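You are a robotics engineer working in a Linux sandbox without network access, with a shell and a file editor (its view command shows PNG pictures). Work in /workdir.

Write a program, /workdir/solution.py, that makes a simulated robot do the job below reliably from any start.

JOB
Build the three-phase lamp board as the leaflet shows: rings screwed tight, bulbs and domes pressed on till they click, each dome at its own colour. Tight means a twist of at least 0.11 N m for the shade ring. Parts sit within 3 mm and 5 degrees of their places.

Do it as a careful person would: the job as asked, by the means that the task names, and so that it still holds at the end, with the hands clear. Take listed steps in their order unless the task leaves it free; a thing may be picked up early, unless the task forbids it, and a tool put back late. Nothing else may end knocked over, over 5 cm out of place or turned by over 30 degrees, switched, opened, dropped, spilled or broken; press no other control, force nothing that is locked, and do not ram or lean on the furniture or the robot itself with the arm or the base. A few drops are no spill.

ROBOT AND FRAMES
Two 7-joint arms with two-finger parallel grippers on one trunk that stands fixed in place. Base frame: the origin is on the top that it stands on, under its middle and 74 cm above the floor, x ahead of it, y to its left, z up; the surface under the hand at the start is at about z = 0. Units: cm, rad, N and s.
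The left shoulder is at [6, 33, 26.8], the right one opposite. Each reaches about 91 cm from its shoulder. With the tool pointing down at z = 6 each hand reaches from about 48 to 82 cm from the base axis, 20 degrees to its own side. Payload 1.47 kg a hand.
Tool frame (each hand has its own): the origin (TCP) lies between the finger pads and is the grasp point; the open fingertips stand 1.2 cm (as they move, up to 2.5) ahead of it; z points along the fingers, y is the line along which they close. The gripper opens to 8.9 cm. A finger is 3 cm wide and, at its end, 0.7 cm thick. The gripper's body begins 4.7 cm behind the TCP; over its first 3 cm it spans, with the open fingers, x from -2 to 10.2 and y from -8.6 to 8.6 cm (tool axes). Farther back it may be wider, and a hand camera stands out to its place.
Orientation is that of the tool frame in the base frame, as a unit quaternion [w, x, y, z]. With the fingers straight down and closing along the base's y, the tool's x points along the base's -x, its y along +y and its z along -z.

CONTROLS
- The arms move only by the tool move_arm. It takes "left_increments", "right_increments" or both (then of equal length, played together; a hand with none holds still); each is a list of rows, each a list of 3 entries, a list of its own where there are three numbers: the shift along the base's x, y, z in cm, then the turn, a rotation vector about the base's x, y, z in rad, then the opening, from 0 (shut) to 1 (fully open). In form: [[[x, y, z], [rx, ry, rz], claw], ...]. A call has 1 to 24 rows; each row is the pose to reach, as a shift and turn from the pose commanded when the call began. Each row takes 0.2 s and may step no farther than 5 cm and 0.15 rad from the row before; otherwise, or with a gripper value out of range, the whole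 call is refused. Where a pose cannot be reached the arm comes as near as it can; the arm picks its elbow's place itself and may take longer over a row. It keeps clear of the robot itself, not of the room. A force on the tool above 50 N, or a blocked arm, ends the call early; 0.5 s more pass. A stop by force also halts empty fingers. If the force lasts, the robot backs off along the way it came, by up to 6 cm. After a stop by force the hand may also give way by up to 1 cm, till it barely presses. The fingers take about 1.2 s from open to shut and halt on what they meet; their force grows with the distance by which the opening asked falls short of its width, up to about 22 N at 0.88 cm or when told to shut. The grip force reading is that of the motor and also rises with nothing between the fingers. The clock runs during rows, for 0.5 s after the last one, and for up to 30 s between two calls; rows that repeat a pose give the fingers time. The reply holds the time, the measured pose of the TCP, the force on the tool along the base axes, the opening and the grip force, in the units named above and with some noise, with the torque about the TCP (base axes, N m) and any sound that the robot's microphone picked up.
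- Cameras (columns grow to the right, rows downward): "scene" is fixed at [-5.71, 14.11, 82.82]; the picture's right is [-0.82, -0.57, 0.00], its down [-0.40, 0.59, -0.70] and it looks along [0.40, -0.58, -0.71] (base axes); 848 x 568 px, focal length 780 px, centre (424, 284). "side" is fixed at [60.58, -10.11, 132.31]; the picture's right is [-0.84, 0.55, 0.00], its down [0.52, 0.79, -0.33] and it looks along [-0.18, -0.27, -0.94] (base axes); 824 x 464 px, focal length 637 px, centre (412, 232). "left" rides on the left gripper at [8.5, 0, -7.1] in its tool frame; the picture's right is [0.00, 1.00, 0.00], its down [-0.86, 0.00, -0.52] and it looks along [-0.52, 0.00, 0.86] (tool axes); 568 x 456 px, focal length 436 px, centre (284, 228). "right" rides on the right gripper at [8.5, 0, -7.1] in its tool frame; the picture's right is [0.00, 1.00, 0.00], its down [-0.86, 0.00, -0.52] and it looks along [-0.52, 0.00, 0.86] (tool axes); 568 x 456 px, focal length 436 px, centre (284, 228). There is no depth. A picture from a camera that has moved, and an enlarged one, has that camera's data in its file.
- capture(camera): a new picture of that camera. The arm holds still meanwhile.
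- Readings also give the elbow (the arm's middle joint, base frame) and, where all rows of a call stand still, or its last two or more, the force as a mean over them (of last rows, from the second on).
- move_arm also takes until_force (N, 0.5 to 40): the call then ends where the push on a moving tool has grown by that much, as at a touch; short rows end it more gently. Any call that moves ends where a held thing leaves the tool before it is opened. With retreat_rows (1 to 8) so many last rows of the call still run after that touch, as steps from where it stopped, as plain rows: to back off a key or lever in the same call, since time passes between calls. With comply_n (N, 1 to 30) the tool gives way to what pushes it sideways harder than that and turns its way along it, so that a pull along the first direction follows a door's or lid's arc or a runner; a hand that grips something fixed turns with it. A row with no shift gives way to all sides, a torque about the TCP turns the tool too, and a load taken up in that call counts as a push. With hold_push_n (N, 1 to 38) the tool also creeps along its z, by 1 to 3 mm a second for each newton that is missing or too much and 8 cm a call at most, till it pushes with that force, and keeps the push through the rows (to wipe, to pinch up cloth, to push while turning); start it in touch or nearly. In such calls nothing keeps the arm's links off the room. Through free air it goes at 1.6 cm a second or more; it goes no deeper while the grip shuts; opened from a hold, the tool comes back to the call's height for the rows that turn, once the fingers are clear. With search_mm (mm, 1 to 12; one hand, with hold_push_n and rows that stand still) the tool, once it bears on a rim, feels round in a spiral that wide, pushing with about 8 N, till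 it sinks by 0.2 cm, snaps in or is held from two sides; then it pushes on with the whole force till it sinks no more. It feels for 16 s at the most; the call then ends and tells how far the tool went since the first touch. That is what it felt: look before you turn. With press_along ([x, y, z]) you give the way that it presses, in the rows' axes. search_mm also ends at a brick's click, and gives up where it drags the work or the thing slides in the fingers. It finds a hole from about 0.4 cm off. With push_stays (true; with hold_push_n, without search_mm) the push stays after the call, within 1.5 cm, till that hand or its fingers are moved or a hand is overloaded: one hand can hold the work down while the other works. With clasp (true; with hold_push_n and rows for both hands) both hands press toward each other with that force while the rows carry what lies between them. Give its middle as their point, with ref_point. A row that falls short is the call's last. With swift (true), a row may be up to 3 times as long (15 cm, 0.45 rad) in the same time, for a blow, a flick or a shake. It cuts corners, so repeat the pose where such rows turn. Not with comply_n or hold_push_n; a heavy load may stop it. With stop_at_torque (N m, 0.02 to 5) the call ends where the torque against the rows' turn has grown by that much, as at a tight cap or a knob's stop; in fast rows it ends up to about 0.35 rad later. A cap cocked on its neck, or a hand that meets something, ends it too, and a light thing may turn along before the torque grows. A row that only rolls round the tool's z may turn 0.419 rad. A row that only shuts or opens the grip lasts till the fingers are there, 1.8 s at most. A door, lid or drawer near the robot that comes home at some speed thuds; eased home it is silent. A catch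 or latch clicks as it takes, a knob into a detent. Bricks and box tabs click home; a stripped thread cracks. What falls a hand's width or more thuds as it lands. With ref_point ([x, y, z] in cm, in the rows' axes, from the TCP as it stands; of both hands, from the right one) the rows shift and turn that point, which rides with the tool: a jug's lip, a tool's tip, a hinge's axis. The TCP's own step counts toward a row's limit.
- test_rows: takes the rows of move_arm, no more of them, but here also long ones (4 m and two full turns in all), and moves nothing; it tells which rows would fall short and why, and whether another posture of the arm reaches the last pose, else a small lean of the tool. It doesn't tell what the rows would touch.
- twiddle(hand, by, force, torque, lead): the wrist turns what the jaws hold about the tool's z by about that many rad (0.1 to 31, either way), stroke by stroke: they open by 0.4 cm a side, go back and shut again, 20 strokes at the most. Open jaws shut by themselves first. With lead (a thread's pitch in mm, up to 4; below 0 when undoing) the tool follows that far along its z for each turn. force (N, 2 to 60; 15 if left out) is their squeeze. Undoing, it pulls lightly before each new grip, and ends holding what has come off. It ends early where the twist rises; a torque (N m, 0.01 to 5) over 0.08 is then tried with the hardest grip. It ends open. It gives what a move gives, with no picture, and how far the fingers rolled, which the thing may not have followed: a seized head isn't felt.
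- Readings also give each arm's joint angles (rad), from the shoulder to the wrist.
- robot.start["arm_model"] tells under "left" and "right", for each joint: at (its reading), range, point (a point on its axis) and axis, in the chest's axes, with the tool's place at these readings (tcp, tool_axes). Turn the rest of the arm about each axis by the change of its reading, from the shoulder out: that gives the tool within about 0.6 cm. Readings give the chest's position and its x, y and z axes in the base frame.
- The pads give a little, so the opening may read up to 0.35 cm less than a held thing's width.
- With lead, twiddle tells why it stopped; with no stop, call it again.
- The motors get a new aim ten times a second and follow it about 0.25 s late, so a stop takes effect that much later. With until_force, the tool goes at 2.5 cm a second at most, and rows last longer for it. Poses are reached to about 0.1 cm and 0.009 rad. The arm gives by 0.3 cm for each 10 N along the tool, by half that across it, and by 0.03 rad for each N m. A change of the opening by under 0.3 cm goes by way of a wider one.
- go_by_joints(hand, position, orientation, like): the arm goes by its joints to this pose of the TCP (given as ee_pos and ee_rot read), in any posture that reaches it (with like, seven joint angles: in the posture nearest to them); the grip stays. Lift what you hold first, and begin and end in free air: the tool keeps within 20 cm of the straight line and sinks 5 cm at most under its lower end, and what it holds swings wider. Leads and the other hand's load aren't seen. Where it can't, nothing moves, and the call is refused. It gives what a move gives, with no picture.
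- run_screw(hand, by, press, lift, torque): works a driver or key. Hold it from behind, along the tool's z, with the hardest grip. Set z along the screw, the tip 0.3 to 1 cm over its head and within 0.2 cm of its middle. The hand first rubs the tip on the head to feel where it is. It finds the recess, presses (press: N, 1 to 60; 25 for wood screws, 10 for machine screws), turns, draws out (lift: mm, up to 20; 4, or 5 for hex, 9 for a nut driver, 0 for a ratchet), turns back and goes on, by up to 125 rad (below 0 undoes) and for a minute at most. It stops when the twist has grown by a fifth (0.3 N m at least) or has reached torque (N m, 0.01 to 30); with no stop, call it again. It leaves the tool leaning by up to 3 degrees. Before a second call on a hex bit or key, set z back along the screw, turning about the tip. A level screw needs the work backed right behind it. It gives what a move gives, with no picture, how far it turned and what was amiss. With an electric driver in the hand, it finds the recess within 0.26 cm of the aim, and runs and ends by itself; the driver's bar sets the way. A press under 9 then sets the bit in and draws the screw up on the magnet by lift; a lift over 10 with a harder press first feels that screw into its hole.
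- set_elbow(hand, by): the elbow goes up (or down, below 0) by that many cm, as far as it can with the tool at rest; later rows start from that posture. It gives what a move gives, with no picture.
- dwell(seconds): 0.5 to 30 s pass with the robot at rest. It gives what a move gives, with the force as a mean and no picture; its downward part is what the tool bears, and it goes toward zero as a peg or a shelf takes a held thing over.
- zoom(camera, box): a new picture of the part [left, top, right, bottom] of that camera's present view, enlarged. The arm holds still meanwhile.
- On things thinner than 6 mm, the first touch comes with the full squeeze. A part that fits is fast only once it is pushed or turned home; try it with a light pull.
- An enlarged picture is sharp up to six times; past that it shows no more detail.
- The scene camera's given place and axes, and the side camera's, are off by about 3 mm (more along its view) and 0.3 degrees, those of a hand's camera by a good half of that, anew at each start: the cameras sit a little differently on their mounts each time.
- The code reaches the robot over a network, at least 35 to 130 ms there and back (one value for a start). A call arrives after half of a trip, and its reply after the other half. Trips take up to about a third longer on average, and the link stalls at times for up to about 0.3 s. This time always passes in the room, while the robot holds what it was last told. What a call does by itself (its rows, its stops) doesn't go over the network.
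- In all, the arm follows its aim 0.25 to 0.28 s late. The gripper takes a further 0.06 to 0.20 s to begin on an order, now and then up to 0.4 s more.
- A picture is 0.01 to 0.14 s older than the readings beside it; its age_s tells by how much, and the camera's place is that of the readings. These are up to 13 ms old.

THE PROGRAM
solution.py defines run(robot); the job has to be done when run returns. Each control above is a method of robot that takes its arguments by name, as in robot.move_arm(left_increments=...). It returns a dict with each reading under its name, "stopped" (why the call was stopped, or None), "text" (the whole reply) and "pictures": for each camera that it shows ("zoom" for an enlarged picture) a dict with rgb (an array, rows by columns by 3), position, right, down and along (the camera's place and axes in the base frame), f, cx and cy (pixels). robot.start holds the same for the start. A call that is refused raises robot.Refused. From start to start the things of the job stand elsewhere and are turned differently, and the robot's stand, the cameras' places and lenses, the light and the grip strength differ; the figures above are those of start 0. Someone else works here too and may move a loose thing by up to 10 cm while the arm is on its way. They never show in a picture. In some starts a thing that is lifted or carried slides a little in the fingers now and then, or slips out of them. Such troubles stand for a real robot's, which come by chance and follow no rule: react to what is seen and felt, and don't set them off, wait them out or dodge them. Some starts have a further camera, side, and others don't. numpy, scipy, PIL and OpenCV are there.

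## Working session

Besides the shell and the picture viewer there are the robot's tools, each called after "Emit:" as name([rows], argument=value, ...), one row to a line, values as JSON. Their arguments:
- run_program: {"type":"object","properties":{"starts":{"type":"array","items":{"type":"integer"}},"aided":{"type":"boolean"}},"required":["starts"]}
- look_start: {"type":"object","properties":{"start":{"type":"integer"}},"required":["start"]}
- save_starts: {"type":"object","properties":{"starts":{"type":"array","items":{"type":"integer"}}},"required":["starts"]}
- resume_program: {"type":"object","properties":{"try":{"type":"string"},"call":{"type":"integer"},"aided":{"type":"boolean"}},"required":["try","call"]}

Start 0 reads:
time: 0.0
left_ee_pos: [38.94, -4.0, 28.29]
left_ee_rot: [0.0, 0.0, 1.0, 0.0]
left_wrist_force: [0.7, -0.4, 0.0]
left_moment: [0.0, -0.01, 0.0]
left_gripper_width: 8.89
left_grip_force: 0.0
left_joint angles: [0.764, 0.059, 0.082, 1.813, -0.005, 1.269, -2.293]
left_elbow: [10.93, 28.13, 55.84]
right_ee_pos: [34.95, -48.53, 36.15]
right_ee_rot: [0.0, -0.001, 1.0, 0.0]
right_wrist_force: [-0.5, -0.3, -0.2]
right_moment: [0.0, 0.0, -0.03]
right_gripper_width: 8.86
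right_grip_force: 0.1
right_joint angles: [-1.007, -0.546, 0.368, 2.122, 0.188, 1.536, 2.445]
right_elbow: [1.72, -22.76, 54.32]
chest position: [0.02, 0.0, 26.8]
chest axes: [[1.0, 0.0004, 0.0], [-0.0004, 1.0, 0.0], [0.0, 0.0, 1.0]]
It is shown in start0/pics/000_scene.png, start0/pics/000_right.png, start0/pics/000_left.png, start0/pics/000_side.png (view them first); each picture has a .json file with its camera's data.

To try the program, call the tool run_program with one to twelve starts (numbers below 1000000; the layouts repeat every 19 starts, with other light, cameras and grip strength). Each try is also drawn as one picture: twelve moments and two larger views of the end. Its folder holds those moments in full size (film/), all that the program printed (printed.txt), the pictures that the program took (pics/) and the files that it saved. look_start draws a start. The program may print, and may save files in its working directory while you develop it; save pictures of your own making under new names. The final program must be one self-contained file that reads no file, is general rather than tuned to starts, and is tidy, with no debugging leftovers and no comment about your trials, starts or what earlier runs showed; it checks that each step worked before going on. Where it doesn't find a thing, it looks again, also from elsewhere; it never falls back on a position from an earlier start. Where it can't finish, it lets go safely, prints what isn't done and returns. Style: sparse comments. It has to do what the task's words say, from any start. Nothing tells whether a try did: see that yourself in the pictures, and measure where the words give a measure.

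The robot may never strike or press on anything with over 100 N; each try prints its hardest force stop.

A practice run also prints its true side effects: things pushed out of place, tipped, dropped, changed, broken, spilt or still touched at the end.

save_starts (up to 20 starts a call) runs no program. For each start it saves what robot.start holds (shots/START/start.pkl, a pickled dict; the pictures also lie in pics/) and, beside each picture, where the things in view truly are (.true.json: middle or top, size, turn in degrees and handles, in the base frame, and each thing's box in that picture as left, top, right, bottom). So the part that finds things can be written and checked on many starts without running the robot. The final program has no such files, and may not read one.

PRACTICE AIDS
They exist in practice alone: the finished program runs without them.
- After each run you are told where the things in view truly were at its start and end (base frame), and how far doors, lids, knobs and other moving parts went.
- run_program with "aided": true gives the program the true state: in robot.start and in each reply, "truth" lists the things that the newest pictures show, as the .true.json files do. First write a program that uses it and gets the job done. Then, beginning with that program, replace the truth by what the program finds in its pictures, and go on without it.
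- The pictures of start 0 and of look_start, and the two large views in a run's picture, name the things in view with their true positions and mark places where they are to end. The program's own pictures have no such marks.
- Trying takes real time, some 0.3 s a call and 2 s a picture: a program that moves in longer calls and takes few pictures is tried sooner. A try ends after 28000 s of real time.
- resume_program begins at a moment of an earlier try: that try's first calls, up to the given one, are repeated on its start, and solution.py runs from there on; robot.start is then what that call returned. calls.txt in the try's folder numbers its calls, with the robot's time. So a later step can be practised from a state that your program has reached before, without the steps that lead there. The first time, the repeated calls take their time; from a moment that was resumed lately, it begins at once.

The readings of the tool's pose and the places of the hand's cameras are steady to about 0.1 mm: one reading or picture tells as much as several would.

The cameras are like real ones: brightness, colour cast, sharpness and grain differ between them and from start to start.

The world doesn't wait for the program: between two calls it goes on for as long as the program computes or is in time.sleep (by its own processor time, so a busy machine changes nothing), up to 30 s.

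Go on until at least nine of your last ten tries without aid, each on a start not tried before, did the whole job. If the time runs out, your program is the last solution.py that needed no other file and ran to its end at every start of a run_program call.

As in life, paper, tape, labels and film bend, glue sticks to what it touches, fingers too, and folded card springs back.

```bash
cd /workdir; ls -laR . | head -50; cat start0/pics/*.json
```

```text
.:
total 16
drwxr-xr-x  4 agent agent 4096 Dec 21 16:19 .
drwxr-xr-x 22 root  root  4096 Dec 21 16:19 ..
drwxr-xr-x  2 agent agent 4096 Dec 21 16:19 pics
drwxr-xr-x  3 agent agent 4096 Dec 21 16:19 start0

./pics:
total 8
drwxr-xr-x 2 agent agent 4096 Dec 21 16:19 .
drwxr-xr-x 4 agent agent 4096 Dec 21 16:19 ..

./start0:
total 12
drwxr-xr-x 3 agent agent 4096 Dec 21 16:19 .
drwxr-xr-x 4 agent agent 4096 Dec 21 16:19 ..
drwxr-xr-x 2 agent agent 4096 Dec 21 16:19 pics

./start0/pics:
total 1748
drwxr-xr-x 2 agent agent   4096 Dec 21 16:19 .
drwxr-xr-x 3 agent agent   4096 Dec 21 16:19 ..
-rw-r--r-- 1 agent agent    192 Jan  1  1970 000_left.json
-rw-r--r-- 1 agent agent 285207 Jan  1  1970 000_left.png
-rw-r--r-- 1 agent agent    192 Jan  1  1970 000_right.json
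-rw-r--r-- 1 agent agent 323081 Jan  1  1970 000_right.png
-rw-r--r-- 1 agent agent    196 Jan  1  1970 000_scene.json
-rw-r--r-- 1 agent agent 626659 Jan  1  1970 000_scene.png
-rw-r--r-- 1 agent agent    197 Jan  1  1970 000_side.json
-rw-r--r-- 1 agent agent 527619 Jan  1  1970 000_side.png
{"position": [30.37, -4.04, 35.35], "right": [-0.0015, 1.0, 0.0001], "down": [0.8562, 0.0012, 0.5167], "along": [0.5167, 0.0008, -0.8562], "f": 435.8, "cx": 284.0, "cy": 228.0, "age_s": 0.039}{"position": [26.42, -48.53, 43.11], "right": [-0.0017, 1.0, -0.0002], "down": [0.856, 0.0016, 0.5169], "along": [0.5169, 0.0007, -0.856], "f": 435.8, "cx": 284.0, "cy": 228.0, "age_s": 0.048}{"position": [-5.71, 14.11, 82.82], "right": [-0.8247, -0.5655, 0.0], "down": [-0.4016, 0.5857, -0.7041], "along": [0.3982, -0.5807, -0.7101], "f": 780.3, "cx": 424.0, "cy": 284.0, "age_s": 0.044}{"position": [60.58, -10.11, 132.31], "right": [-0.8354, 0.5497, 0.0], "down": [0.5192, 0.7891, -0.3283], "along": [-0.1805, -0.2743, -0.9446], "f": 637.4, "cx": 412.0, "cy": 232.0, "age_s": 0.051}
```

View /workdir/start0/pics/000_scene.png

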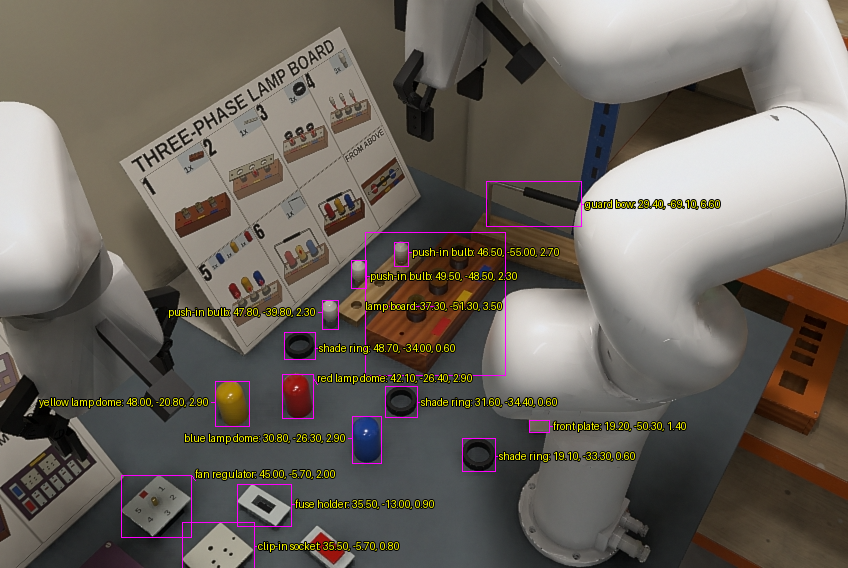

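View /workdir/start0/pics/000_right.png

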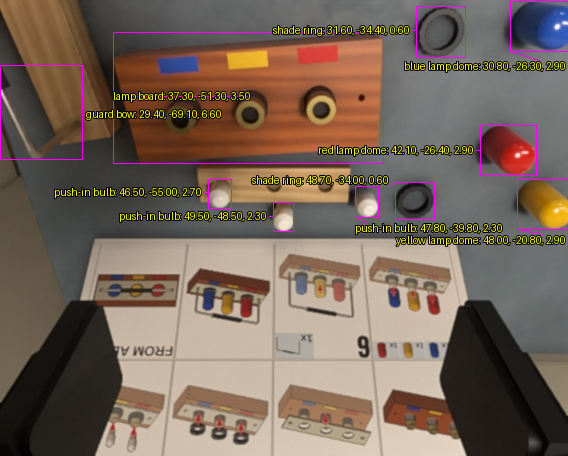

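View /workdir/start0/pics/000_left.png

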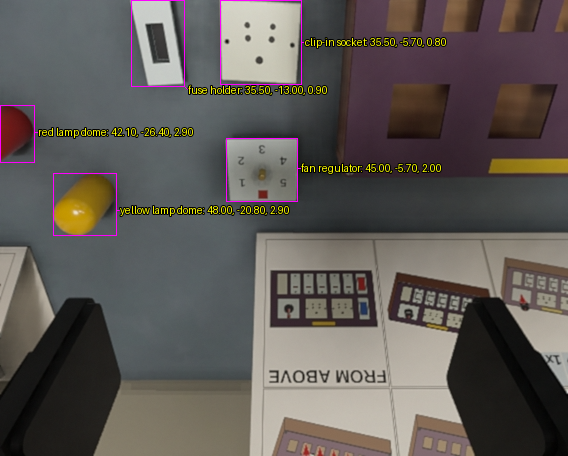

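View /workdir/start0/pics/000_side.png

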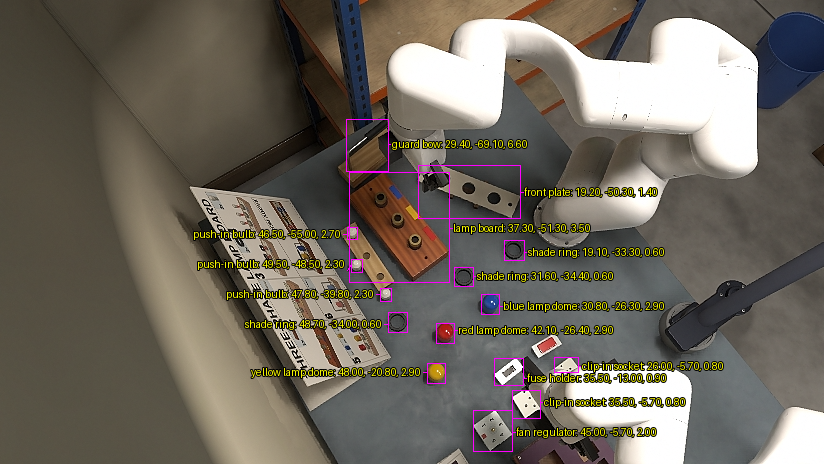

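Emit:
save_starts(starts=[0,1,2,3,4,5,6,7,8,9,10,11,12,13,14,15,16,17,18])

```text
shots/0: start.pkl, pics/000_scene.true.json, pics/000_right.true.json, pics/000_left.true.json, pics/000_side.true.json
shots/1: start.pkl, pics/000_scene.true.json, pics/000_right.true.json, pics/000_left.true.json, pics/000_side.true.json
shots/2: start.pkl, pics/000_scene.true.json, pics/000_right.true.json, pics/000_left.true.json, pics/000_side.true.json
shots/3: start.pkl, pics/000_scene.true.json, pics/000_right.true.json, pics/000_left.true.json, pics/000_side.true.json
shots/4: start.pkl, pics/000_scene.true.json, pics/000_right.true.json, pics/000_left.true.json, pics/000_side.true.json
shots/5: start.pkl, pics/000_scene.true.json, pics/000_right.true.json, pics/000_left.true.json, pics/000_side.true.json
shots/6: start.pkl, pics/000_scene.true.json, pics/000_right.true.json, pics/000_left.true.json, pics/000_side.true.json
shots/7: start.pkl, pics/000_scene.true.json, pics/000_right.true.json, pics/000_left.true.json, pics/000_side.true.json
shots/8: start.pkl, pics/000_scene.true.json, pics/000_right.true.json, pics/000_left.true.json, pics/000_side.true.json
shots/9: start.pkl, pics/000_scene.true.json, pics/000_right.true.json, pics/000_left.true.json, pics/000_side.true.json
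shots/10: start.pkl, pics/000_scene.true.json, pics/000_right.true.json, pics/000_left.true.json, pics/000_side.true.json
shots/11: start.pkl, pics/000_scene.true.json, pics/000_right.true.json, pics/000_left.true.json, pics/000_side.true.json
shots/12: start.pkl, pics/000_scene.true.json, pics/000_right.true.json, pics/000_left.true.json, pics/000_side.true.json
shots/13: start.pkl, pics/000_scene.true.json, pics/000_right.true.json, pics/000_left.true.json, pics/000_side.true.json
shots/14: start.pkl, pics/000_scene.true.json, pics/000_right.true.json, pics/000_left.true.json, pics/000_side.true.json
shots/15: start.pkl, pics/000_scene.true.json, pics/000_right.true.json, pics/000_left.true.json, pics/000_side.true.json
shots/16: start.pkl, pics/000_scene.true.json, pics/000_right.true.json, pics/000_left.true.json, pics/000_side.true.json
shots/17: start.pkl, pics/000_scene.true.json, pics/000_right.true.json, pics/000_left.true.json, pics/000_side.true.json
shots/18: start.pkl, pics/000_scene.true.json, pics/000_right.true.json, pics/000_left.true.json, pics/000_side.true.json
```

```bash
cd /workdir; ls -R shots | head -40; nproc; free -g; python3 -c "import cv2, scipy, numpy, sys; print(cv2.__version__, scipy.__version__, numpy.__version__, sys.version)"; pip list 2>/dev/null
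```

```text
shots:
0
1
10
11
12
13
14
15
16
17
18
2
3
4
5
6
7
8
9

shots/0:
pics
start.pkl

shots/0/pics:
000_left.json
000_left.png
000_left.true.json
000_right.json
000_right.png
000_right.true.json
000_scene.json
000_scene.png
000_scene.true.json
000_side.json
000_side.png
000_side.true.json

shots/1:
2
               total        used        free      shared  buff/cache   available
Mem:               3           0           3           0           0           3
Swap:              0           0           0
4.12.0 1.16.1 2.3.5 3.13.15 (main, Aug  5 2026, 12:25:43) [GCC 15.3.0]
```

```bash
cd /workdir; cat shots/0/pics/000_side.true.json; echo; cat shots/0/pics/000_scene.true.json; echo; python3 -c "
import pickle
s=pickle.load(open('shots/0/start.pkl','rb'))
for k,v in s.items():
    if k!='pictures': print(k, v)
for k,v in s['pictures'].items(): print(k,{a:(b if a!='rgb' else b.shape) for a,b in v.items()})
"; python3 -c "
import pkgutil
print([m.name for m in pkgutil.iter_modules() if 'site-packages' in str(m.module_finder)])"; which gcc cc
```

```text
{"time_s": 0.0, "things": [{"name": "lamp board", "centre": [37.3, -51.3, 3.5], "size": [23.0, 9.6, 7.0], "yaw": -86.0, "tilt": 0, "foot_top_z": [0.0, 7.0], "box": [349, 172, 449, 282]}, {"name": "front plate", "centre": [19.2, -50.3, 1.4], "size": [22.4, 5.6, 0.4], "yaw": -57.0, "tilt": 0, "foot_top_z": [1.2, 1.6], "box": [418, 165, 520, 218]}, {"name": "guard bow", "centre": [29.4, -69.1, 6.6], "size": [20.2, 1.4, 12.3], "yaw": 9.0, "tilt": 0, "foot_top_z": [0.4, 12.7], "box": [346, 119, 388, 171]}, {"name": "shade ring", "centre": [19.1, -33.3, 0.6], "size": [4.0, 4.0, 1.2], "yaw": -42.0, "tilt": 0, "foot_top_z": [0.0, 1.2], "box": [504, 240, 524, 260]}, {"name": "push-in bulb", "centre": [47.8, -39.8, 2.3], "size":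 [2.1, 2.1, 4.6], "yaw": -165.0, "tilt": 0, "foot_top_z": [0.0, 4.7], "box": [380, 288, 391, 301]}, {"name": "red lamp dome", "centre": [42.1, -26.4, 2.9], "size": [3.4, 3.4, 5.7], "yaw": 138.0, "tilt": 0, "foot_top_z": [0.0, 5.7], "box": [436, 323, 454, 343]}, {"name": "shade ring", "centre": [31.6, -34.4, 0.6], "size": [4.0, 4.0, 1.2], "yaw": -69.0, "tilt": 0, "foot_top_z": [0.0, 1.2], "box": [454, 267, 473, 286]}, {"name": "push-in bulb", "centre": [49.5, -48.5, 2.3], "size": [2.1, 2.1, 4.6], "yaw": -37.0, "tilt": 0, "foot_top_z": [0.0, 4.7], "box": [351, 259, 362, 272]}, {"name": "yellow lamp dome", "centre": [48.0, -20.8, 2.9], "size": [3.4, 3.4, 5.7], "yaw": 88.0, "tilt": 0, "foot_top_z": [0.0, 5.7], "box": [427, 363, 445, 383]}, {"name": "shade ring", "centre": [48.7, -34.0, 0.6], "size": [4.0, 4.0, 1.2], "yaw": 85.0, "tilt": 0, "foot_top_z": [0.0, 1.2], "box": [388, 312, 407, 332]}, {"name": "push-in bulb", "centre": [46.5, -55.0, 2.7], "size": [2.1, 2.1, 4.6], "yaw": -90.0, "tilt": 0, "foot_top_z": [0.4, 5.1], "box": [347, 227, 357, 239]}, {"name": "blue lamp dome", "centre": [30.8, -26.3, 2.9], "size": [3.4, 3.4, 5.7], "yaw": -155.0, "tilt": 0, "foot_top_z": [0.0, 5.7], "box": [481, 294, 499, 314]}, {"name": "fan regulator", "centre": [45.0, -5.7, 2.0], "size": [5.6, 5.4, 4.0], "yaw": -90.0, "tilt": 0, "foot_top_z": [0.0, 4.0], "box": [473, 410, 512, 451]}, {"name": "clip-in socket", "centre": [35.5, -5.7, 0.8], "size": [5.6, 5.4, 1.6], "yaw": -93.0, "tilt": 0, "foot_top_z": [0.0, 1.6], "box": [512, 390, 540, 418]}, {"name": "fuse holder", "centre": [35.5, -13.0, 0.9], "size": [2.7, 5.8, 1.7], "yaw": -87.0, "tilt": 0, "foot_top_z": [0.0, 1.7], "box": [494, 358, 523, 385]}, {"name": "clip-in socket", "centre": [26.0, -5.7, 0.8], "size": [5.6, 5.4, 1.6], "yaw": -89.0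, "tilt": 0, "foot_top_z": [0.0, 1.6], "box": [554, 357, 578, 372]}]}
{"time_s": 0.0, "things": [{"name": "lamp board", "centre": [37.3, -51.3, 3.5], "size": [23.0, 9.6, 7.0], "yaw": -86.0, "tilt": 0, "foot_top_z": [0.0, 7.0], "box": [365, 232, 505, 375]}, {"name": "front plate", "centre": [19.2, -50.3, 1.4], "size": [22.4, 5.6, 0.4], "yaw": -57.0, "tilt": 0, "foot_top_z": [1.2, 1.6], "box": [529, 420, 549, 432]}, {"name": "guard bow", "centre": [29.4, -69.1, 6.6], "size": [20.2, 1.4, 12.3], "yaw": 9.0, "tilt": 0, "foot_top_z": [0.4, 12.7], "box": [486, 181, 581, 226]}, {"name": "shade ring", "centre": [19.1, -33.3, 0.6], "size": [4.0, 4.0, 1.2], "yaw": -42.0, "tilt": 0, "foot_top_z": [0.0, 1.2], "box": [462, 438, 495, 471]}, {"name": "push-in bulb", "centre": [47.8, -39.8, 2.3], "size": [2.1, 2.1, 4.6], "yaw": -165.0, "tilt": 0, "foot_top_z": [0.0, 4.7], "box": [322, 300, 338, 329]}, {"name": "red lamp dome", "centre": [42.1, -26.4, 2.9], "size": [3.4, 3.4, 5.7], "yaw": 138.0, "tilt": 0, "foot_top_z": [0.0, 5.7], "box": [282, 374, 313, 418]}, {"name": "shade ring", "centre": [31.6, -34.4, 0.6], "size": [4.0, 4.0, 1.2], "yaw": -69.0, "tilt": 0, "foot_top_z": [0.0, 1.2], "box": [385, 386, 417, 417]}, {"name": "push-in bulb", "centre": [49.5, -48.5, 2.3], "size": [2.1, 2.1, 4.6], "yaw": -37.0, "tilt": 0, "foot_top_z": [0.0, 4.7], "box": [351, 260, 366, 288]}, {"name": "yellow lamp dome", "centre": [48.0, -20.8, 2.9], "size": [3.4, 3.4, 5.7], "yaw": 88.0, "tilt": 0, "foot_top_z": [0.0, 5.7], "box": [215, 381, 249, 426]}, {"name": "shade ring", "centre": [48.7, -34.0, 0.6], "size": [4.0, 4.0, 1.2], "yaw": 85.0, "tilt": 0, "foot_top_z": [0.0, 1.2], "box": [284, 332, 315, 359]}, {"name": "push-in bulb", "centre": [46.5, -55.0, 2.7], "size": [2.1, 2.1, 4.6], "yaw": -90.0, "tilt":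 0, "foot_top_z": [0.4, 5.1], "box": [394, 242, 408, 266]}, {"name": "blue lamp dome", "centre": [30.8, -26.3, 2.9], "size": [3.4, 3.4, 5.7], "yaw": -155.0, "tilt": 0, "foot_top_z": [0.0, 5.7], "box": [352, 416, 381, 463]}, {"name": "fan regulator", "centre": [45.0, -5.7, 2.0], "size": [5.6, 5.4, 4.0], "yaw": -90.0, "tilt": 0, "foot_top_z": [0.0, 4.0], "box": [121, 475, 191, 537]}, {"name": "clip-in socket", "centre": [35.5, -5.7, 0.8], "size": [5.6, 5.4, 1.6], "yaw": -93.0, "tilt": 0, "foot_top_z": [0.0, 1.6], "box": [182, 522, 254, 568]}, {"name": "fuse holder", "centre": [35.5, -13.0, 0.9], "size": [2.7, 5.8, 1.7], "yaw": -87.0, "tilt": 0, "foot_top_z": [0.0, 1.7], "box": [237, 484, 291, 526]}, {"name": "clip-in socket", "centre": [26.0, -5.7, 0.8], "size": [5.6, 5.4, 1.6], "yaw": -89.0, "tilt": 0, "foot_top_z": [0.0, 1.6]}]}
stopped None
text time: 0.0
left_ee_pos: [38.94, -4.0, 28.29]
left_ee_rot: [0.0, 0.0, 1.0, 0.0]
left_wrist_force: [0.7, -0.4, 0.0]
left_moment: [0.0, -0.01, 0.0]
left_gripper_width: 8.89
left_grip_force: 0.0
left_joint angles: [0.764, 0.059, 0.082, 1.813, -0.005, 1.269, -2.293]
left_elbow: [10.93, 28.13, 55.84]
right_ee_pos: [34.95, -48.53, 36.15]
right_ee_rot: [0.0, -0.001, 1.0, 0.0]
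right_wrist_force: [-0.5, -0.3, -0.2]
right_moment: [0.0, 0.0, -0.03]
right_gripper_width: 8.86
right_grip_force: 0.1
right_joint angles: [-1.007, -0.546, 0.368, 2.122, 0.188, 1.536, 2.445]
right_elbow: [1.72, -22.76, 54.32]
chest position: [0.02, 0.0, 26.8]
chest axes: [[1.0, 0.0004, 0.0], [-0.0004, 1.0, 0.0], [0.0, 0.0, 1.0]]
time 0.0
left_ee_pos [38.94, -4.0, 28.29]
left_ee_rot [0.0, 0.0, 1.0, 0.0]
left_wrist_force [0.7, -0.4, 0.0]
left_moment [0.0, -0.01, 0.0]
left_gripper_width 8.89
left_grip_force 0.0
left_joint angles [0.764, 0.059, 0.082, 1.813, -0.005, 1.269, -2.293]
left_elbow [10.93, 28.13, 55.84]
right_ee_pos [34.95, -48.53, 36.15]
right_ee_rot [0.0, -0.001, 1.0, 0.0]
right_wrist_force [-0.5, -0.3, -0.2]
right_moment [0.0, 0.0, -0.03]
right_gripper_width 8.86
right_grip_force 0.1
right_joint angles [-1.007, -0.546, 0.368, 2.122, 0.188, 1.536, 2.445]
right_elbow [1.72, -22.76, 54.32]
chest position [0.02, 0.0, 26.8]
chest axes [[1.0, 0.0004, 0.0], [-0.0004, 1.0, 0.0], [0.0, 0.0, 1.0]]
arm_model {'left': {'at': [0.76463, 0.05899, 0.08151, 1.81375, -0.00506, 1.26903, -2.29371], 'range': [[-3.05433, 3.05433], [-2.02458, 2.05949], [-3.05433, 3.05433], [-0.05236, 3.15905], [-3.05433, 3.05433], [-1.65806, 3.10669], [-3.05433, 3.05433]], 'point': [[6.0, 33.0, 0.0], [6.0, 33.0, 0.0], [7.25, 31.8, 29.25], [10.72, 27.88, 28.94], [33.92, 1.67, 26.16], [33.92, 1.67, 26.16], [38.95, -4.03, 16.46]], 'axis': [[0.0, 0.0, -1.0], [0.6923, 0.7216, 0.0], [-0.0426, 0.0409, -0.9983], [0.7486, 0.663, -0.0048], [-0.632, 0.7157, 0.2973], [0.7496, 0.6619, 0.0], [0.0001, -0.0001, 1.0]], 'slides': [False, False, False, False, False, False, False], 'tcp': [38.95, -4.03, 1.48], 'tool_axes': [[-1.0, -0.0004, 0.0001], [-0.0004, 1.0, 0.0001], [-0.0001, 0.0001, -1.0]]}, 'right': {'at': [-1.00653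, -0.54629, 0.36739, 2.1218, 0.1878, 1.53641, 2.44573], 'range': [[-3.05433, 3.05433], [-2.02458, 2.05949], [-3.05433, 3.05433], [-0.05236, 3.15905], [-3.05433, 3.05433], [-1.65806, 3.10669], [-3.05433, 3.05433]], 'point': [[6.0, -33.0, 0.0], [6.0, -33.0, 0.0], [-2.14, -20.14, 25.04], [1.69, -22.67, 27.59], [29.1, -43.65, 34.02], [29.1, -43.65, 34.02], [34.94, -48.52, 24.32]], 'axis': [[0.0, 0.0, 1.0], [0.845, 0.5348, 0.0], [-0.2778, 0.4389, 0.8545], [0.6245, 0.7584, -0.1866], [0.7674, -0.6403, -0.0343], [0.6407, 0.7678, -0.0001], [0.0, -0.0001, -1.0]], 'slides': [False, False, False, False, False, False, False], 'tcp': [34.94, -48.53, 9.34], 'tool_axes': [[-1.0, -0.0005, 0.0], [-0.0005, 1.0, -0.0001], [0.0, -0.0001, -1.0]]}}
scene {'position': array([-5.71, 14.11, 82.82]), 'right': array([-0.8247, -0.5655,  0.    ]), 'down': array([-0.4016,  0.5857, -0.7041]), 'along': array([ 0.3982, -0.5807, -0.7101]), 'f': 780.3, 'cx': 424.0, 'cy': 284.0, 'age_s': 0.044, 'rgb': (568, 848, 3)}
right {'position': array([ 26.42, -48.53,  43.11]), 'right': array([-1.7e-03,  1.0e+00, -2.0e-04]), 'down': array([0.856 , 0.0016, 0.5169]), 'along': array([ 5.169e-01,  7.000e-04, -8.560e-01]), 'f': 435.8, 'cx': 284.0, 'cy': 228.0, 'age_s': 0.048, 'rgb': (456, 568, 3)}
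left {'position': array([30.37, -4.04, 35.35]), 'right': array([-1.5e-03,  1.0e+00,  1.0e-04]), 'down': array([0.8562, 0.0012, 0.5167]), 'along': array([ 5.167e-01,  8.000e-04, -8.562e-01]), 'f': 435.8, 'cx': 284.0, 'cy': 228.0, 'age_s': 0.039, 'rgb': (456, 568, 3)}
side {'position': array([ 60.58, -10.11, 132.31]), 'right': array([-0.8354,  0.5497,  0.    ]), 'down': array([ 0.5192,  0.7891, -0.3283]), 'along': array([-0.1805, -0.2743, -0.9446]), 'f': 637.4, 'cx': 412.0, 'cy': 232.0, 'age_s': 0.051, 'rgb': (464, 824, 3)}
['OpenGL', 'PIL', 'absl', 'etils', 'fsspec', 'glfw', 'importlib_resources', 'mujoco', 'numpy', 'scipy', 'typing_extensions', 'zipp']which: no gcc in (/usr/local/sbin:/usr/local/bin:/usr/sbin:/usr/bin:/sbin:/bin)
which: no cc in (/usr/local/sbin:/usr/local/bin:/usr/sbin:/usr/bin:/sbin:/bin)
```

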